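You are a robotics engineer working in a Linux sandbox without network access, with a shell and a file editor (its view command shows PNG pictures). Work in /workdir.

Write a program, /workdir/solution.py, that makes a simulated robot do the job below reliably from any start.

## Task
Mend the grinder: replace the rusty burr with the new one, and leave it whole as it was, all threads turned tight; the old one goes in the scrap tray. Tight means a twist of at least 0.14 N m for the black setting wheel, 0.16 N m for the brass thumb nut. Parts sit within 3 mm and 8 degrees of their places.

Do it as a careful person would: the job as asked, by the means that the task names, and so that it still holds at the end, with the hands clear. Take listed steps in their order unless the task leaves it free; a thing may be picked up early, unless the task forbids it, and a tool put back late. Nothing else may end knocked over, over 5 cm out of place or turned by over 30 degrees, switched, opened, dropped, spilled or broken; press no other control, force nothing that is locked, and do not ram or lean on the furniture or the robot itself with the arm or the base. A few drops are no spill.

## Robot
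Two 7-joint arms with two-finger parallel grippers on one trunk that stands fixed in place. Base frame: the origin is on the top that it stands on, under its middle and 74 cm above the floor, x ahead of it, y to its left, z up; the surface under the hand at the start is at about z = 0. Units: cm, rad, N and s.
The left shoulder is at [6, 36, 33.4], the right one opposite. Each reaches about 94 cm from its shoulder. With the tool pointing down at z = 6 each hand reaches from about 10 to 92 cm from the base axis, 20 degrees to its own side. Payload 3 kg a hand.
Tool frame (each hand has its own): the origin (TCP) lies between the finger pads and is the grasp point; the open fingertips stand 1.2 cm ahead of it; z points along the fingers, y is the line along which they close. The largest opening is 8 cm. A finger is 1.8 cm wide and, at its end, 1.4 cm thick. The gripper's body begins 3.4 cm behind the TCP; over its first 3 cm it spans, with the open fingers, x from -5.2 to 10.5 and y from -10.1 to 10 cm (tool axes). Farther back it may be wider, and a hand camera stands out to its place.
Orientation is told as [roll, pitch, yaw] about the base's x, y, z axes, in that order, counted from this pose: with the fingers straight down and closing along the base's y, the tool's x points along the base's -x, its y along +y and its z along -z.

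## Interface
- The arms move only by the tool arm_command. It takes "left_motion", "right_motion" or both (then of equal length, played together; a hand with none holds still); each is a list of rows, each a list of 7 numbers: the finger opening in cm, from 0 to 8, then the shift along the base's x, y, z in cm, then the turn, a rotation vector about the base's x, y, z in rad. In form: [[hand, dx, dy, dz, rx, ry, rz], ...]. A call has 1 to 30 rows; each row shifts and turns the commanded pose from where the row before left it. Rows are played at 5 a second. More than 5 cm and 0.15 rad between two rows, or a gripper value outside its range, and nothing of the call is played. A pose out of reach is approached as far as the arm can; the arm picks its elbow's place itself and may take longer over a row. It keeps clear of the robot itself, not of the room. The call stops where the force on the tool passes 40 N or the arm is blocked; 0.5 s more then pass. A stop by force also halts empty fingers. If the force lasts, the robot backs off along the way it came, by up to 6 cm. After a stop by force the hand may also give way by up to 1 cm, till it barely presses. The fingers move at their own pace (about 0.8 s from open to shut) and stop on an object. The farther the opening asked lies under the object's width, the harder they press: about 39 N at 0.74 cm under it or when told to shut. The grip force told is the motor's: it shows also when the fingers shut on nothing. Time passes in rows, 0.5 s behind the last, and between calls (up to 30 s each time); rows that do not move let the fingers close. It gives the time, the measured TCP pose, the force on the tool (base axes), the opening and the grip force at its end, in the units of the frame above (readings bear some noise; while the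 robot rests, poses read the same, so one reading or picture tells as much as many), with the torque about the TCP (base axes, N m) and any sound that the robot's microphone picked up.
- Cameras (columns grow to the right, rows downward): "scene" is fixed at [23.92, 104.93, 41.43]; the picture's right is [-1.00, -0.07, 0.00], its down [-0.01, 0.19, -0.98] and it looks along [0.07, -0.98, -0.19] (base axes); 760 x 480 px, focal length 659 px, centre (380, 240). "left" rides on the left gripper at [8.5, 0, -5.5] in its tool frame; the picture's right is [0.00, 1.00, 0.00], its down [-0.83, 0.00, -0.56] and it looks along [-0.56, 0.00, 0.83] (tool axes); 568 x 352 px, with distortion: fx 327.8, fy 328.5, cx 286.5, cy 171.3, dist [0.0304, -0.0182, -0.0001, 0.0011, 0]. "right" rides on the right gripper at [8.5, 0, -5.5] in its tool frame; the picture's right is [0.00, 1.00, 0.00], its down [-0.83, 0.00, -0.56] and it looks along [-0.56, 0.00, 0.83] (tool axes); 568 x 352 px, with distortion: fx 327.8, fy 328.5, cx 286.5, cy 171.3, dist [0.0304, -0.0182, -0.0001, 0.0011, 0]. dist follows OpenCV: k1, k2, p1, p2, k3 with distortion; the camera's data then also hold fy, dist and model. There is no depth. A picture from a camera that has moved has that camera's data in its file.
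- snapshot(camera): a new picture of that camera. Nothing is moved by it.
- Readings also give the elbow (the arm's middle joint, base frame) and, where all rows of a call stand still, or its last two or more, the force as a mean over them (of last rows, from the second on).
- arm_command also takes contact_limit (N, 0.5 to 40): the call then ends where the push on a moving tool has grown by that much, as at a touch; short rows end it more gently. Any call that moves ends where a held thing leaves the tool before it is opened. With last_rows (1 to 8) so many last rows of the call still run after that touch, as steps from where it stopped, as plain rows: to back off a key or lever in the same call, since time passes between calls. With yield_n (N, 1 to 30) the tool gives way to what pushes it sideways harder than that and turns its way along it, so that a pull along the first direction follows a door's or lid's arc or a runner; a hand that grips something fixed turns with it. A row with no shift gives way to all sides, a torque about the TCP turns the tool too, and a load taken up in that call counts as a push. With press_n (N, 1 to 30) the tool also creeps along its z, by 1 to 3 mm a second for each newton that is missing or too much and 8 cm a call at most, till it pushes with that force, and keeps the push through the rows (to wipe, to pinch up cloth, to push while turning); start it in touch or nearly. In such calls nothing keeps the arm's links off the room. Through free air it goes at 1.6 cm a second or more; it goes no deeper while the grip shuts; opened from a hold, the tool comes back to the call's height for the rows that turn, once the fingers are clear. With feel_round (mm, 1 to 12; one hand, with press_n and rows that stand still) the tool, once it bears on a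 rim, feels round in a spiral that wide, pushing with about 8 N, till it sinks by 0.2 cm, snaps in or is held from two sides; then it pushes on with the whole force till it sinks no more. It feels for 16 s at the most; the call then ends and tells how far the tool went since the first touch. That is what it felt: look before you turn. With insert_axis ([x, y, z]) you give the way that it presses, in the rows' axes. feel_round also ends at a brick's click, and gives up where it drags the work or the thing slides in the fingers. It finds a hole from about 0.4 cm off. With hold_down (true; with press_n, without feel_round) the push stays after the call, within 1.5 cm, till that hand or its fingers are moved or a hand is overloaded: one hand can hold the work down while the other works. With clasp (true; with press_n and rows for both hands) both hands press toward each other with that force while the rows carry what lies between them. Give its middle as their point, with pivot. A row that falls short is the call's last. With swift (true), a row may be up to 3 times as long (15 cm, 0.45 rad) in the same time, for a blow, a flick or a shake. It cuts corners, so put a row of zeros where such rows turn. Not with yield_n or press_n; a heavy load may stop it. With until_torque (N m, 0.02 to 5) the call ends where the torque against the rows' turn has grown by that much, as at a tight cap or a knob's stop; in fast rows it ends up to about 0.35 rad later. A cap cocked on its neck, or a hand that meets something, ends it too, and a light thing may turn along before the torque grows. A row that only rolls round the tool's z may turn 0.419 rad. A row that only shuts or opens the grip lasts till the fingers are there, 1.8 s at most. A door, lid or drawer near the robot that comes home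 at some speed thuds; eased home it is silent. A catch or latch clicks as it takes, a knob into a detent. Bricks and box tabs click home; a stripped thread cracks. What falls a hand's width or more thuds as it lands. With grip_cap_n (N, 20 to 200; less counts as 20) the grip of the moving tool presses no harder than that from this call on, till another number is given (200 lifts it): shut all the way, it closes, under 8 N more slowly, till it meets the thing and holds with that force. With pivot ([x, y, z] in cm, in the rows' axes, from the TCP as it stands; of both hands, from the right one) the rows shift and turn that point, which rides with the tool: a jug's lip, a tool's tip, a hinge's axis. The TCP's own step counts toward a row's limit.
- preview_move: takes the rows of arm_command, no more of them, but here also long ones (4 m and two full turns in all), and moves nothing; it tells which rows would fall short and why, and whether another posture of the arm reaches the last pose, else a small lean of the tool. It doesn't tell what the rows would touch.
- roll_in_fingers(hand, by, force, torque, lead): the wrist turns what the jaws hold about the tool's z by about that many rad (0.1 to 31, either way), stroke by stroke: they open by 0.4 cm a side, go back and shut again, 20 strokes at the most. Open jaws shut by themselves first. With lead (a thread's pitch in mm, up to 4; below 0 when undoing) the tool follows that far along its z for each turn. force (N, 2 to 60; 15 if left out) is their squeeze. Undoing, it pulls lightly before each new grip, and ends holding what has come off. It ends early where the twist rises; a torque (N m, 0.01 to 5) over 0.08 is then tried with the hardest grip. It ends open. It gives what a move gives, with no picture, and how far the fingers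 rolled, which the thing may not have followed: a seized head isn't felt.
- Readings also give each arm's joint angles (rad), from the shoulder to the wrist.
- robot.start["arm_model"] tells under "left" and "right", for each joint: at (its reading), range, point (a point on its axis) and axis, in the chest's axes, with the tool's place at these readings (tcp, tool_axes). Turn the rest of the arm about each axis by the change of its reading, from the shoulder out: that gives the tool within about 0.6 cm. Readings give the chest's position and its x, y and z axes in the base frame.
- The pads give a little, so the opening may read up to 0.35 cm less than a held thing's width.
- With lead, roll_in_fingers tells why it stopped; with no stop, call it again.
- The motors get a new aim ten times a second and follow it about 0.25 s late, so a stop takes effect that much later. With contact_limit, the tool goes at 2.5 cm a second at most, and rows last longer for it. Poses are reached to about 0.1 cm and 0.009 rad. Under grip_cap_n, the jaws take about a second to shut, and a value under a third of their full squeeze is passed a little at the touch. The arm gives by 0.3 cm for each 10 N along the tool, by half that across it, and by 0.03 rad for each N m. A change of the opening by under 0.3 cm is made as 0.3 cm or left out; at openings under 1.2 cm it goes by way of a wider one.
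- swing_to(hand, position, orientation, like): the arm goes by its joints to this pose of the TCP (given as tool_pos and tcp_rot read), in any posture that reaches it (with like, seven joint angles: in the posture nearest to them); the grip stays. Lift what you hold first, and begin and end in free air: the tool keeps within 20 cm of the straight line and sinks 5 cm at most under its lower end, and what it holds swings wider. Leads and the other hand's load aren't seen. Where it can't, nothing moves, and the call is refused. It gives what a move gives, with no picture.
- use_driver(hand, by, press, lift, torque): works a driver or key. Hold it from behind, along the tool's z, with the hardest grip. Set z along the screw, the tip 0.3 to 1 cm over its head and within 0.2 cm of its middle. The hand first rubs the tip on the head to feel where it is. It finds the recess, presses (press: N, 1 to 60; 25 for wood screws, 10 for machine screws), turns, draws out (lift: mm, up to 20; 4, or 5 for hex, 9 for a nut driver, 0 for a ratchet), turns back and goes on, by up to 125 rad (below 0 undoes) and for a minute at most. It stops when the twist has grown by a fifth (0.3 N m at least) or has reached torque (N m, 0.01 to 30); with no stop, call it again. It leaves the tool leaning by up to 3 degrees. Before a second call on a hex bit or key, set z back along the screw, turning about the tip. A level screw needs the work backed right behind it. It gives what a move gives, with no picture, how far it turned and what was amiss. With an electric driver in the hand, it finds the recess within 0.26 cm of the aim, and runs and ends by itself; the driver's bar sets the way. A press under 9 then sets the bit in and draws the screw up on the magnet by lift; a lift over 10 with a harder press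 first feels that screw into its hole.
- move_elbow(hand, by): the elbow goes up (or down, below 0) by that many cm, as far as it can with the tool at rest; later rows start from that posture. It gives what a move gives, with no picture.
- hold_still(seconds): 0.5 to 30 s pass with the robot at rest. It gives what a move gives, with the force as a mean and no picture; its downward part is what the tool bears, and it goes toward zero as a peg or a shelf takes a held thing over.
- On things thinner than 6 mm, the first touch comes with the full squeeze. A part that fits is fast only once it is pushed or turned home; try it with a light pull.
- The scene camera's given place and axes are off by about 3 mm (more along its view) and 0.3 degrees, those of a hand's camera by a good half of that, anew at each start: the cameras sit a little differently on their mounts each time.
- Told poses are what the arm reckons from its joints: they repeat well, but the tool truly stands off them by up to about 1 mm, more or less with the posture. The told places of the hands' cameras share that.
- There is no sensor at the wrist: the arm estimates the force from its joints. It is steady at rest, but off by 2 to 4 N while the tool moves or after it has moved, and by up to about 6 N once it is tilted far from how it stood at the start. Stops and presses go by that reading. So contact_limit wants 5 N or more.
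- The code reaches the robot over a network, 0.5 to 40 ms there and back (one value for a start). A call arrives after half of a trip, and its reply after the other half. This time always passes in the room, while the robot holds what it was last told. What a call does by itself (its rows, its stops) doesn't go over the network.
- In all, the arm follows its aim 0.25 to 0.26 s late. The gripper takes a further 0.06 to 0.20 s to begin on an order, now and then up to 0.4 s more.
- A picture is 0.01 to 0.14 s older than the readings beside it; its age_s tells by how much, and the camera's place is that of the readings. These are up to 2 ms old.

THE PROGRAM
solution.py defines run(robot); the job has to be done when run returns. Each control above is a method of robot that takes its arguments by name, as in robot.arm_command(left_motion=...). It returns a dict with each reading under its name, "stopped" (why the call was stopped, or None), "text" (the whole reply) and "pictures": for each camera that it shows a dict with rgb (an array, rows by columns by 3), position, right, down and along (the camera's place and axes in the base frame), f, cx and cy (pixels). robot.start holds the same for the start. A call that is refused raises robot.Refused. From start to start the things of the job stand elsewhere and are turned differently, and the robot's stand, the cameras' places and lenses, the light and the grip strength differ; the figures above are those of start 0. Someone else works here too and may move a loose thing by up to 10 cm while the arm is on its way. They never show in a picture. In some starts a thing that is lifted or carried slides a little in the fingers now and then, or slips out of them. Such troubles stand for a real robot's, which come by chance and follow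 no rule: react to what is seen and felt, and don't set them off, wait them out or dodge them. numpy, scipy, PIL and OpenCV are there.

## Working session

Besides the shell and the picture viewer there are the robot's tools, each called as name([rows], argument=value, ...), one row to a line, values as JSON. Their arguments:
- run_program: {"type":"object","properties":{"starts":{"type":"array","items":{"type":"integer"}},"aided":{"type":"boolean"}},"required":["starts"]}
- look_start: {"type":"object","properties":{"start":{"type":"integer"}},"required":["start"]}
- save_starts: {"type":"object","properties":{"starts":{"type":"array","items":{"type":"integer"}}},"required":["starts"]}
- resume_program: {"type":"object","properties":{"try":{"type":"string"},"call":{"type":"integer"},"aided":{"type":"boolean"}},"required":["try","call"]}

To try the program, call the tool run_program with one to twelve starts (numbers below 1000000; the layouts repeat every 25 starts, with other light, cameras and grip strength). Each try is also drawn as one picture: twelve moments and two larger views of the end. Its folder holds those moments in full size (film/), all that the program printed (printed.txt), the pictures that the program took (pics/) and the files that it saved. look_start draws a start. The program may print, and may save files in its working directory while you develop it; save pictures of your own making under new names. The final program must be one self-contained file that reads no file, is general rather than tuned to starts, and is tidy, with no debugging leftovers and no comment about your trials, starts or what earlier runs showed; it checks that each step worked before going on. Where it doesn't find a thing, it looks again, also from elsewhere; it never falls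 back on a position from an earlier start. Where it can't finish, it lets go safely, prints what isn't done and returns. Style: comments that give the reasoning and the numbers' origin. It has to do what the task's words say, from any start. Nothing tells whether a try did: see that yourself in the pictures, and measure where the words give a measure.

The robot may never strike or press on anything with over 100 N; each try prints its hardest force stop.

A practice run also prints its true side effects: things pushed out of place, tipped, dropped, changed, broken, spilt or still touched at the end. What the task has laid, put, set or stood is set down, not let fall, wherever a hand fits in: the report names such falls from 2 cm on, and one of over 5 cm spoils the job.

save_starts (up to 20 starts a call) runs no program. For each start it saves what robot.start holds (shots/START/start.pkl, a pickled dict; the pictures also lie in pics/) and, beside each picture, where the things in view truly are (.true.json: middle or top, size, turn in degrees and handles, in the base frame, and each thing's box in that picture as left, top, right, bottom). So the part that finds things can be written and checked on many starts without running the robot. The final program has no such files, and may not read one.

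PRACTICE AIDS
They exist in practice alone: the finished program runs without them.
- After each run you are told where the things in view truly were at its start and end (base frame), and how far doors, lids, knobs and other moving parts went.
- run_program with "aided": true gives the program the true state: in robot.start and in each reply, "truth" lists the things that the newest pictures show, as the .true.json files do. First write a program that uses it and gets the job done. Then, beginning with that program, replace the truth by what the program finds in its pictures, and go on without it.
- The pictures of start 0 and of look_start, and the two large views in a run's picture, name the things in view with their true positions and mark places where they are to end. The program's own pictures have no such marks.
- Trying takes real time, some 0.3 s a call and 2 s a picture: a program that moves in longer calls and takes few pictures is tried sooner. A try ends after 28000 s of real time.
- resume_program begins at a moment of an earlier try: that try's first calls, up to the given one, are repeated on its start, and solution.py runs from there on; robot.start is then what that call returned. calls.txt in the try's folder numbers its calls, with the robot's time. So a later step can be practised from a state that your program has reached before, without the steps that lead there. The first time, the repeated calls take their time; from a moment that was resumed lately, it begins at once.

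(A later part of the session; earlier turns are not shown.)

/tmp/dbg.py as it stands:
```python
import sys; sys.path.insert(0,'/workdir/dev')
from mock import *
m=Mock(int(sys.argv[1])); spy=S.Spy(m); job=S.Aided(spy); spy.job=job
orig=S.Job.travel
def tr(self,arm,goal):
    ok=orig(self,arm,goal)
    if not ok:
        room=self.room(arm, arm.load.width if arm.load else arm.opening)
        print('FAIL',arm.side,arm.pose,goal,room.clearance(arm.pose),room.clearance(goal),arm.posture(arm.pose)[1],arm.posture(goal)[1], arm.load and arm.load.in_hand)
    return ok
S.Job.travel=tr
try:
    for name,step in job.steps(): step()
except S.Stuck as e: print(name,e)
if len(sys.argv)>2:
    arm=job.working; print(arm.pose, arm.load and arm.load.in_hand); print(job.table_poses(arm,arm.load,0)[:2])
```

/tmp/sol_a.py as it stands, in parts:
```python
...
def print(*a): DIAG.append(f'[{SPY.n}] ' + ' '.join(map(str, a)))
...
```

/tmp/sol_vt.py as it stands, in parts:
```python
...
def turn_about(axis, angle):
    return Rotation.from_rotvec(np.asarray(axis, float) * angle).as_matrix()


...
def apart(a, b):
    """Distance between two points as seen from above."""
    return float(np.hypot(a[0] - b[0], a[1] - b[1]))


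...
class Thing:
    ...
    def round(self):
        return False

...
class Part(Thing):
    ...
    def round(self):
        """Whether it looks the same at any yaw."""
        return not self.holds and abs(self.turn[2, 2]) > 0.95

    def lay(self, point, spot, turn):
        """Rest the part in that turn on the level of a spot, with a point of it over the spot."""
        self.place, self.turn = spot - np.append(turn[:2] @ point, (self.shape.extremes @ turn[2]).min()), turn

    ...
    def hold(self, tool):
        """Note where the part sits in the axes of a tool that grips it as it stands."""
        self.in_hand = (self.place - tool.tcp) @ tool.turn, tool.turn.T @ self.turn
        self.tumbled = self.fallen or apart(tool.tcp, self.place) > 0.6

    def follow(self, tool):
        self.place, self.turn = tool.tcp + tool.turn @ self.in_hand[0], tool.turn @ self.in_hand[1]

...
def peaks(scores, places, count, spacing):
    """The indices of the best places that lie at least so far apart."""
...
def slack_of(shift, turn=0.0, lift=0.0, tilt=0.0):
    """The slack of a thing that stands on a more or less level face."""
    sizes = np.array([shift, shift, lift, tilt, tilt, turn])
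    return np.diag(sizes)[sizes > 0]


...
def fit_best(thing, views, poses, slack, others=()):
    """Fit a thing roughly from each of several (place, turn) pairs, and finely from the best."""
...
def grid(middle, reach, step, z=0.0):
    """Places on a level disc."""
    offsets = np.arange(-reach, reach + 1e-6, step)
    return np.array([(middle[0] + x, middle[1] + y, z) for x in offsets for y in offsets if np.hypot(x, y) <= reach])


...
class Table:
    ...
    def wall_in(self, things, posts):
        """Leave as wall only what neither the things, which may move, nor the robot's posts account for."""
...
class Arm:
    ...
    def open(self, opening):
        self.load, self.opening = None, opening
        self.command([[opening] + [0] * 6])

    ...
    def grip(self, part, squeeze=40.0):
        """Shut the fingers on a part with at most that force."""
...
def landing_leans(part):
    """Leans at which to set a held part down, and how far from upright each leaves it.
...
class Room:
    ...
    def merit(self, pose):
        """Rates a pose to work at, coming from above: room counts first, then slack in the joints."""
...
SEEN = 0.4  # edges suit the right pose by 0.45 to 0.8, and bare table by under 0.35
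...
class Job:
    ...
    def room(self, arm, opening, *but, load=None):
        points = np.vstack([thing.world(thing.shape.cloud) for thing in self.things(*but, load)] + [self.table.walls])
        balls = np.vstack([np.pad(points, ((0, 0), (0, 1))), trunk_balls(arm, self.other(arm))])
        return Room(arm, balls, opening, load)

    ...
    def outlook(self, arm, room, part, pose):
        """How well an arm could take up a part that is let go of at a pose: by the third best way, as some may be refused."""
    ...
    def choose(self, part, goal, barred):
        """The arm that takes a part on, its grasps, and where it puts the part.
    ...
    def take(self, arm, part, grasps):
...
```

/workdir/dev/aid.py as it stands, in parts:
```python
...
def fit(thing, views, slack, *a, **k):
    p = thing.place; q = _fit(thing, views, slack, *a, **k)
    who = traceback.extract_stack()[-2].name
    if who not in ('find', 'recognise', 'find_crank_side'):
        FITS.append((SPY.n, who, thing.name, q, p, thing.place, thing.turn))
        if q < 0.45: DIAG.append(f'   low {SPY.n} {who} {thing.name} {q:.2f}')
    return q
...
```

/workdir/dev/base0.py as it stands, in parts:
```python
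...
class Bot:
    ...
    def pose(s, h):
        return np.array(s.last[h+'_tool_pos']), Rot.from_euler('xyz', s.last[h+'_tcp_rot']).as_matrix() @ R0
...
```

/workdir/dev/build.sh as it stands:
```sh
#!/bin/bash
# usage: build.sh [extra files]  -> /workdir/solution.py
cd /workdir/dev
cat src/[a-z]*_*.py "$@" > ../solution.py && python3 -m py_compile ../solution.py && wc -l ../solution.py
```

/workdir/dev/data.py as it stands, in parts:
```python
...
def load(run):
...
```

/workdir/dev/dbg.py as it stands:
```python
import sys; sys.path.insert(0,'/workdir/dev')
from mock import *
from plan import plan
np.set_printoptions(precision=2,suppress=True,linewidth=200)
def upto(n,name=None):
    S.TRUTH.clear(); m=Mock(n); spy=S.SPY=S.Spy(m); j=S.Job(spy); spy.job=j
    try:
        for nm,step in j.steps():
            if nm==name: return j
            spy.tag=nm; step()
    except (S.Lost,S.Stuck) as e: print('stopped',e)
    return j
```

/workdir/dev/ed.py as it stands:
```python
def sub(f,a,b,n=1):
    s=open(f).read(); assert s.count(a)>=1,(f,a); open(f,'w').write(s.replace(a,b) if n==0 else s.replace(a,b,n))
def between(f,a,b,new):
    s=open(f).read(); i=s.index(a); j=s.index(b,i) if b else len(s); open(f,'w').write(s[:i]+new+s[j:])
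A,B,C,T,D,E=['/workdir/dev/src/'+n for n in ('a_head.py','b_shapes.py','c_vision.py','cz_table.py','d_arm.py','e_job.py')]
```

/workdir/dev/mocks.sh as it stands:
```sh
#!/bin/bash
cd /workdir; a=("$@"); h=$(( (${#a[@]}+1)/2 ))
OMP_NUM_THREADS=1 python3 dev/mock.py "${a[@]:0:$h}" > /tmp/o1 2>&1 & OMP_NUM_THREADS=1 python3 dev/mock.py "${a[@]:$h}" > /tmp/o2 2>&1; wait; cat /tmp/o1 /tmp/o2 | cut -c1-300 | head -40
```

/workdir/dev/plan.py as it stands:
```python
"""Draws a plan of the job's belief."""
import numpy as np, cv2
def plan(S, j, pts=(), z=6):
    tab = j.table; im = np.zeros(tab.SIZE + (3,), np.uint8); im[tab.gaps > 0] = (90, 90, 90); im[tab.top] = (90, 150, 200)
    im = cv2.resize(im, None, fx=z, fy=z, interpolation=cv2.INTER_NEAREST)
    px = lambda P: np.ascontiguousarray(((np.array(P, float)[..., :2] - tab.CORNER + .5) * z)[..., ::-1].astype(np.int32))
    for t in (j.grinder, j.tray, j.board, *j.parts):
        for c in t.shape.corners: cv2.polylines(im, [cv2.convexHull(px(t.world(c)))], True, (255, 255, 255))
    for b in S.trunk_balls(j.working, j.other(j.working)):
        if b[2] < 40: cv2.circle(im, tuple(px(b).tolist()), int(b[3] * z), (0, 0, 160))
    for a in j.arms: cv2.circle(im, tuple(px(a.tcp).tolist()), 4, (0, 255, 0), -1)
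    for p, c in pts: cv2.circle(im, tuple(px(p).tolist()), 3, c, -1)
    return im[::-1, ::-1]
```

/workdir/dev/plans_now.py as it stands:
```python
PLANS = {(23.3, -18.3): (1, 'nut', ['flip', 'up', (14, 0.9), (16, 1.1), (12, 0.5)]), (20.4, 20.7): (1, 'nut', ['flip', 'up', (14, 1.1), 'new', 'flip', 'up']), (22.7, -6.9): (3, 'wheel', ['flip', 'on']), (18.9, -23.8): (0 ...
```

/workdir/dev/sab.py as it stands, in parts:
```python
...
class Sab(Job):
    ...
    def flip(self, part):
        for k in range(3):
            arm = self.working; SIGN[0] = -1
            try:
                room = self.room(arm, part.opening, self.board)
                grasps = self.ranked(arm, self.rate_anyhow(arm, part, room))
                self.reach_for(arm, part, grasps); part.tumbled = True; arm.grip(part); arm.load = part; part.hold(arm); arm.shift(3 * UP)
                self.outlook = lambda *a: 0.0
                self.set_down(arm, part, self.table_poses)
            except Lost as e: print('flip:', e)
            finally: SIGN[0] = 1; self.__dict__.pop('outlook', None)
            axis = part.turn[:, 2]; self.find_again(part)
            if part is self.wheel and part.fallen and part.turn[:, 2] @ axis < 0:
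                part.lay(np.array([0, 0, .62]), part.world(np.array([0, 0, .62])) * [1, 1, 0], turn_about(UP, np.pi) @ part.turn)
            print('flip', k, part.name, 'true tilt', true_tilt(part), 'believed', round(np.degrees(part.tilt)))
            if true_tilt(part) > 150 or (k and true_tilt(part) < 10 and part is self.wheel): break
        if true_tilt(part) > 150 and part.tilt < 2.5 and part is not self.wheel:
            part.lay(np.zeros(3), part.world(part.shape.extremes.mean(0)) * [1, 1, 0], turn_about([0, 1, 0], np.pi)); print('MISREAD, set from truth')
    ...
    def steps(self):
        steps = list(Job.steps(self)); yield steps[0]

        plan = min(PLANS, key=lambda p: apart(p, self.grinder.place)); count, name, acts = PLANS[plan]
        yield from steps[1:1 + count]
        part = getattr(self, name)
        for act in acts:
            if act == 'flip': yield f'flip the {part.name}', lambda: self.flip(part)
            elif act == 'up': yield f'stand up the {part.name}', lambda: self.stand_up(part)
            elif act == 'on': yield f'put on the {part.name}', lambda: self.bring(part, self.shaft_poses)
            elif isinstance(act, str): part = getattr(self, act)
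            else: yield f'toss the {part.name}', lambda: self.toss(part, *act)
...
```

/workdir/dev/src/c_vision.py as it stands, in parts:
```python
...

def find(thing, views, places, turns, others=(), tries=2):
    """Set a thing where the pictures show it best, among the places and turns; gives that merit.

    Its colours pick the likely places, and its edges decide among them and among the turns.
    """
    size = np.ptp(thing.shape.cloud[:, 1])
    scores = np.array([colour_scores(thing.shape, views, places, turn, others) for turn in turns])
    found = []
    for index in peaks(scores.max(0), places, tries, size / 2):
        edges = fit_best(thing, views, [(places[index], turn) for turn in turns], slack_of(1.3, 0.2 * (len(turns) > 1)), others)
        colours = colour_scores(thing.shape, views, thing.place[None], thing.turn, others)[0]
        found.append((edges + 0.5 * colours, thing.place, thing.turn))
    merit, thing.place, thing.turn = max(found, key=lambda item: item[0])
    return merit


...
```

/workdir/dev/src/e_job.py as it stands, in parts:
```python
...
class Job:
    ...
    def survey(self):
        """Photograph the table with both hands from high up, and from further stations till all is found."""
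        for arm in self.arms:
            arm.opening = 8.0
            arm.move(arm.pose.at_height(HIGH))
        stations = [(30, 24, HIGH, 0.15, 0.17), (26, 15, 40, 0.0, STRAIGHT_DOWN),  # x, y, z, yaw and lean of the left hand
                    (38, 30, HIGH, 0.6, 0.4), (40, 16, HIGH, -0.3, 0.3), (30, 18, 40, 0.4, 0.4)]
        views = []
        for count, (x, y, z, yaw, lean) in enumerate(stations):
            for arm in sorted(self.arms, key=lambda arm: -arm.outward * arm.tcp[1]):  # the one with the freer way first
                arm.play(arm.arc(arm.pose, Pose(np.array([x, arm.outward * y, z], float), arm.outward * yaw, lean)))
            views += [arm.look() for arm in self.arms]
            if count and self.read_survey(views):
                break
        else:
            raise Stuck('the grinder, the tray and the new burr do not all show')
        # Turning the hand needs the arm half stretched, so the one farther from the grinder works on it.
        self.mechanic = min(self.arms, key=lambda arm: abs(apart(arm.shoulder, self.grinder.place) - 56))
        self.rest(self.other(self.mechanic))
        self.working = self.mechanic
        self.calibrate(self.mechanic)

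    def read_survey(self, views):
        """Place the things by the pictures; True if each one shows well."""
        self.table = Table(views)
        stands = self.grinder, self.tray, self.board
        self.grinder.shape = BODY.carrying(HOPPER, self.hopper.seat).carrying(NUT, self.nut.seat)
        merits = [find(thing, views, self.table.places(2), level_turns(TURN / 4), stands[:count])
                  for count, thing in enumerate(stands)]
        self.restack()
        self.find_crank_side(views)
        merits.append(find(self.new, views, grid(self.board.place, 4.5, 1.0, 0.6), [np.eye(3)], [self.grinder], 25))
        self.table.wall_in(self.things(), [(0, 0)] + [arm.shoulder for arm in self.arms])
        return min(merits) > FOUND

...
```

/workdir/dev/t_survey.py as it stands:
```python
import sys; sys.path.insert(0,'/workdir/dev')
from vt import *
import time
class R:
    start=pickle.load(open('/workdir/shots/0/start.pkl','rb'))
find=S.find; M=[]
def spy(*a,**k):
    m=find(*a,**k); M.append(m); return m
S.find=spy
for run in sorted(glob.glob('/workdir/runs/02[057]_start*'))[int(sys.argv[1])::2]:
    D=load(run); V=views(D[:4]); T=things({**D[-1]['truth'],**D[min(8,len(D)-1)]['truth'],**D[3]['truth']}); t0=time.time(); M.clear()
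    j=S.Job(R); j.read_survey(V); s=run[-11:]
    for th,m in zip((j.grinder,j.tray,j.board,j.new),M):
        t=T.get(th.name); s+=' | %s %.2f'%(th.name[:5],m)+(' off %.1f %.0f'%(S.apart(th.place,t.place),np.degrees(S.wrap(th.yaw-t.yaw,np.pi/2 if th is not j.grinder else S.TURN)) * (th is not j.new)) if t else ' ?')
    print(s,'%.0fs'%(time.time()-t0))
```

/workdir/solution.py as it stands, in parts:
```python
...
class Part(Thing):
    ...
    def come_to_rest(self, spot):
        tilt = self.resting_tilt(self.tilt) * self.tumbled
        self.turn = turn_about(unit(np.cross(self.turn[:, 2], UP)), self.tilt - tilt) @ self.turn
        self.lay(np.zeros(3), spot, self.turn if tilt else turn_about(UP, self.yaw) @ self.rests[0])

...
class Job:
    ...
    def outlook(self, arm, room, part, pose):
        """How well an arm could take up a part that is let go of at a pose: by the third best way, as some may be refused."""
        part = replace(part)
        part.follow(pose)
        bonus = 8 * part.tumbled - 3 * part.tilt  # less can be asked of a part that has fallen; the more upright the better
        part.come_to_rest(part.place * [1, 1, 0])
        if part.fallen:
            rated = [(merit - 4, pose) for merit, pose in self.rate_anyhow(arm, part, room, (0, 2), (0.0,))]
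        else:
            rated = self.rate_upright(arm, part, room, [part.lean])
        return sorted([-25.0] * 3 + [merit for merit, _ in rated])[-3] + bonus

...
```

```bash
cd /workdir; cat > /tmp/e12.py <<'EOF'
import sys; sys.path.insert(0,'/workdir/dev')
from ed import *
sub(C,"def find(thing, views, places, turns, others=(), tries=2):","def find(thing, views, places, turns, others=()):")
sub(C,"peaks(scores.max(0), places, tries, size / 2)","peaks(scores.max(0), places, 2, size / 2)")
sub(C,"slack_of(1.3, 0.2 * (len(turns) > 1))","slack_of(1.3, 0.2)")
between(E,'''        merits.append(find(self.new''','''        self.table.wall_in(''','''        on_board = [(place, np.eye(3)) for place in grid(self.board.place, 4.2, 0.7, 0.6)]
        self.missing = [self.new] * int(fit_best(self.new, views, on_board, slack_of(0.6), [self.grinder]) < SEEN)
''')
sub(E,"the grinder, the tray and the new burr do not all show","the grinder, the tray and the board of spares do not all show")
sub(E,"True if each one shows well.","True if the three large ones show well.")
sub('/workdir/dev/t_survey.py',"S.find=spy","S.find=spy; fb=S.fit_best\ndef spy2(t,*a,**k):\n    q=fb(t,*a,**k)\n    if t.name=='new burr': M.append(q)\n    return q\nS.fit_best=spy2")
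EOF
python3 /tmp/e12.py; (OMP_NUM_THREADS=1 python3 dev/t_survey.py 0 > /tmp/s0 2>&1 & sleep 3; OMP_NUM_THREADS=1 python3 dev/t_survey.py 1 > /tmp/s1 2>&1; wait); cat /tmp/s0 /tmp/s1 | sed 's/.*start\([0-9]*\).*new b/\1/' | tr '\n' '|' | cut -c1-1500;  dev/build.sh aid.py; DROP=0 dev/mocks.sh 44 45; grep -c . /tmp/mock44.txt
```

```text
25 0.73 off 0.1 -0 4s|28 0.70 off 0.1 -0 6s|33 0.59 off 0.1 -0 6s|38 0.59 off 0.4 0 6s|42 0.65 off 0.3 0 5s|45 0.68 off 0.3 0 5s|27 0.63 off 0.0 -0 7s|31 0.59 off 0.3 0 6s|34 0.53 off 0.4 0 5s|37 0.65 off 0.2 -0 5s|41 0.63 off 0.2 -0 6s|46 0.65 off 0.1 -0 6s|50 0.65 off 0.3 -0 5s|52 0.57 off 0.2 -0 7s|54 0.60 off 0.1 0 6s|57 0.65 off 0.6 -0 5s|59 0.69 off 0.3 0 6s|62 0.66 off 0.2 -0 6s|26 0.63 off 0.2 -0 7s|30 0.69 off 0.4 -0 6s|35 0.67 off 0.6 0 5s|39 0.62 off 0.2 -0 4s|44 0.67 off 0.2 -0 4s|49 0.65 off 0.2 0 4s|29 0.49 off 0.5 0 6s|32 0.64 off 0.1 -0 5s|36 0.63 off 0.1 -0 6s|40 0.55 off 0.2 -0 6s|43 0.62 off 0.1 -0 6s|49 0.65 off 0.2 0 5s|51 0.54 off 0.1 -0 7s|53 0.66 off 0.1 -0 6s|55 0.67 off 0.3 -0 6s|58 0.70 off 0.1 -0 6s|60 0.68 off 0.3 0 6s|63 0.64 off 0.2 0 6s|
1889 ../solution.py
44 rrrrrrlrrrrr WHOLE [463] DONE cpu 38 t 626 calls 463 retries 0 []
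45 llllllllllll WHOLE [445] DONE cpu 39 t 584 calls 445 retries 0 []
156
```

```bash
cd /workdir; cat dev/plans.py | cut -c1-400; python3 - <<'EOF'
import sys; sys.path.insert(0,'/workdir/dev')
from ed import *
sub('/workdir/dev/aid.py',"('find', 'recognise', 'find_crank_side')","('find', 'recognise', 'fit_best')")
sub('/workdir/dev/sab.py',"        plan = min(PLANS, key=lambda p: apart(p, self.grinder.place)); count, name, acts = PLANS[plan]\n","        plan = min(PLANS, key=lambda p: apart(p, self.grinder.place)); count, name, acts = PLANS[plan]\n        if apart(plan, self.grinder.place) > 0.5: count, acts = 20, []\n")
sub('/workdir/dev/sab.py',"part.tumbled = True; arm.grip(part); arm.load = part; part.hold(arm);","part.tumbled = True; arm.grip(part); arm.load = part; part.hold(arm); part.tumbled = True;")
EOF
dev/build.sh aid.py sab.py plans_now.py; time dev/mocks.sh 40 46; grep -v ' ok t=' /tmp/mock40.txt | cut -c1-150 | head -30;  grep -v ' ok t=' /tmp/mock46.txt | cut -c1-150 | head -20
```

```text
"""python3 plans.py '{start: plan}' -> dev/plans_now.py"""
import sys, json, glob
P = eval(sys.argv[1]); out = {}
for n, plan in P.items():
    g = [t['centre'] for f in glob.glob(f'/workdir/shots/{n % 25}/pics/*.true.json') for t in json.load(open(f))['things'] if t['name'] == 'grinder body'][0]
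    out[tuple(g[:2])] = plan
open('/workdir/dev/plans_now.py', 'w').write(f'PLANS = {out!r}\n'); print(out)
1950 ../solution.py
40 lllllll not whole [288] DONE cpu 207 t 304 calls 288 retries 1 []
46 llllll not whole [298] DONE cpu 33 t 381 calls 298 retries 0 []
[111] flip: the thumb nut needs a fresh look
   recognise 126 thumb nut q 0.96 views 2 at [26.3 -6.3  1.2] tilt 90 yaw 135; true [26.3, -6.3, 1.2] 90 135
[126] flip 0 thumb nut true tilt 90 believed 90
[150] flip: the thumb nut needs a fresh look
   recognise 165 thumb nut q 1.02 views 2 at [26.2 -6.7  1.1] tilt 0 yaw 4; true [26.3, -6.7, 0.7] 180 -45
[165] flip 1 thumb nut true tilt 180 believed 0
[165] MISREAD, set from truth
[187] Trying again: the thumb nut needs a fresh look.
   recognise 201 thumb nut q 1.00 views 2 at [ 39.9 -21.8   1. ] tilt 0 yaw -3; true [39.8, -21.7, 0.7] 180 4
[201] STANDS thumb nut true tilt 180
   recognise 229 thumb nut q 1.00 views 2 at [ 39.9 -21.8   1. ] tilt 0 yaw 0; true [39.8, -21.7, 0.7] 180 4
[229] tossed thumb nut true tilt 180 believed 0
[229] STANDS thumb nut true tilt 180
   recognise 257 thumb nut q 1.00 views 2 at [ 39.9 -21.8   1. ] tilt 0 yaw 0; true [39.8, -21.7, 0.7] 180 4
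[257] tossed thumb nut true tilt 180 believed 0
[257] STANDS thumb nut true tilt 180
   recognise 288 thumb nut q 1.00 views 2 at [ 39.7 -21.7   1. ] tilt 0 yaw 0; true [39.6, -21.6, 0.7] 180 8
[288] tossed thumb nut true tilt 180 believed 0
[288] STANDS thumb nut true tilt 180
[288] DONE cpu 207
[174] flip: the setting wheel needs a fresh look
   recognise 188 setting wheel q 1.10 views 2 at [ 40.6 -15.4   0.7] tilt 0 yaw -1; true [40.6, -15.4, 0.6] 0 54
[188] flip 0 setting wheel true tilt 0 believed 0
[208] flip: the setting wheel needs a fresh look
   recognise 222 setting wheel q 1.09 views 2 at [ 40.6 -15.4   0.7] tilt 0 yaw -1; true [40.6, -15.4, 0.6] 0 118
[222] flip 1 setting wheel true tilt 0 believed 0
[296] The setting wheel is tight, at 0.30 N m.
[298] DONE cpu 33
real	3m28.757s
user	3m59.910s
sys	0m2.935s
```

```bash
cd /workdir; python3 - <<'EOF'
import pickle,glob,collections
C=collections.defaultdict(collections.Counter)
for f in glob.glob('runs/02*/log.pkl'):
    L=pickle.load(open(f,'rb')); seen=set()
    for e in L:
        for t in e['reply'].get('truth',[]):
            if t.get('tilt',0)>8: seen.add((t['name'],int(t['tilt'])//10*10))
    for n,k in seen: C[n][k]+=1
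for n in C: print(n,dict(C[n]))
EOF
cat > /tmp/t3.py <<'EOF'
import sys; sys.path.insert(0,'/workdir/dev')
from dbg import *
j=upto(40,'take off the crank'); m=S.SPY.r; p=j.nut; q=m.P['thumb nut']
for x in (p,q): x.lay(np.zeros(3),np.array([26.3,-6.7,0]),S.turn_about([0,1,0],np.pi))
arm,grasps,target=j.choose(p,j.table_poses,set()); print(arm.side,[(round(g.yaw,2),round(g.lean,2)) for g in grasps[:8]])
j.take(arm,p,grasps); print('lean',arm.pose.lean,'leans',S.landing_leans(p))
t0=time.time(); P=target(arm,p); print(time.time()-t0,len(P))
for g in P[:10]:
    x=S.replace(p); x.follow(g); print(g.tcp,round(g.yaw,2),round(g.lean,2),np.degrees(x.tilt),j.outlook(arm,j.room(arm,p.opening,p),p,g),j.room(arm,p.opening,load=p).merit(g))
EOF
python3 /tmp/t3.py | cut -c1-200
```

```text
rusty burr {10: 17, 40: 4, 20: 10}
capsule coffee maker plug {90: 21}
new burr {40: 4, 10: 1}
crank {0: 2, 10: 3, 100: 1, 80: 1, 70: 1}
brass hopper {180: 1, 170: 1, 30: 1, 80: 3}
brass thumb nut {80: 1, 90: 1}
left [(np.float64(-1.07), np.float64(-0.29)), (np.float64(-1.57), np.float64(-0.29)), (np.float64(-1.82), np.float64(-0.19)), (np.float64(-1.07), np.float64(-0.19)), (np.float64(-1.32), np.float64(-0.
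lean -0.28888888888888886 leans (array([1.06, 0.93, 0.21]), array([1.8 , 1.92, 2.64]))
12.657452821731567 45
[ 39.86 -21.86   1.74] -0.79 0.21 151.46214267871665 -17.466520262741042 4.426175581869517
[ 39.9  -17.83   1.74] -1.05 0.21 151.46214267871665 -17.32785811928128 3.5921555682722457
[ 39.8  -22.     1.74] -0.0 0.21 151.46214267871665 -17.404264801682743 3.178964366127707
[ 40.19 -18.05   1.74] -3.4 0.21 151.46214267871665 -17.824680412032052 3.914713858279883
[ 32.81 -30.95   1.74] -0.26 0.21 151.46214267871662 -15.80101325694135 3.725156020370627
[ 38.81 -26.05   1.74] 0.26 0.21 151.46214267871665 -17.687984245909178 4.2452024787403175
[ 38.9  -25.83   1.74] -1.05 0.21 151.46214267871662 -18.077038417877514 3.9891487231298495
[19.06 17.21  2.51] -1.83 1.06 102.95496231751655 -8.386994081874459 3.0021698870055546
[ 36.8  -31.     1.74] 0.0 0.21 151.46214267871665 -17.637174040318577 4.6349132071461145
[19.06 17.22  1.7 ] -1.83 0.93 110.14121184378443 -8.763422284601534 3.0021698870055493
```

```bash
cd /workdir; python3 - <<'EOF'
import sys; sys.path.insert(0,'/workdir/dev')
from ed import *
sub(E,'''        bonus = 8 * part.tumbled - 3 * part.tilt  # less can be asked of a part that has fallen; the more upright the better
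        part.come_to_rest(part.place * [1, 1, 0])
''','''        bonus = 8 * part.tumbled - 3 * part.tilt  # less can be asked of a part that has fallen
        part.come_to_rest(part.place * [1, 1, 0])
''')
sub(E,"[-3] + bonus","[-3] + bonus - 6 * part.tilt")
sub(E,'''"""How well an arm could take up a part that is let go of at a pose: by the third best way, as some may be refused."""''','''"""How upright a part that is let go of at a pose ends, and how well an arm could take it up.

        The third best grasp counts, as the robot may refuse some.
        """''')
EOF
cat dev/plans_now.py; python3 dev/plans.py "{40:(1,'nut',['flip','up',(14,0.9),(16,1.1)]),44:(1,'nut',['flip','up',(14,1.1),'new','flip','up']),46:(3,'wheel',[(15,1.1),(13,1.15),(17,0.9),'on']),49:(0,'new',['flip','up',(14,1.0)]),43:(4,'hopper',['flip','up',(16,0.9)]),32:(2,'crank',[(14,0.9),(16,1.1),(12,-0.6)]),45:(3,'wheel',[(16,1.1),(14,1.0),(12,1.15),'on']),54:(1,'nut',[(14,1.1),(17,0.8),(15,1.0)])}" >/dev/null; dev/build.sh aid.py sab.py plans_now.py; cp solution.py /tmp/sol_b.py; (SOL=/tmp/sol_b.py dev/mocks.sh 40 44 43 32 > /tmp/bg1.txt 2>&1 &)
```

```text
PLANS = {(23.3, -18.3): (1, 'nut', ['flip', 'up', (14, 0.9), (16, 1.1), (12, 0.5)]), (20.4, 20.7): (1, 'nut', ['flip', 'up', (14, 1.1), 'new', 'flip', 'up']), (22.7, -6.9): (3, 'wheel', ['flip', 'on']), (18.9, -23.8): (0, 'new', ['flip', 'up', (14, 0.0), (16, 1.1), (12, -0.3)]), (24.3, -12.6): (4, 'hopper', ['flip', 'up', (16, 1.0)]), (17.4, 15.7): (2, 'crank', [(14, 0.9), (17, 0.0), (15, 1.1), (12, 0.5)]), (17.8, -16.2): (4, 'hopper', [(16, 1.0), 'flip', 'up']), (20.9, -10.7): (3, 'wheel', [(14, 1.1), (16, 0.9), (14, 0.6), 'on'])}
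1953 ../solution.py
```

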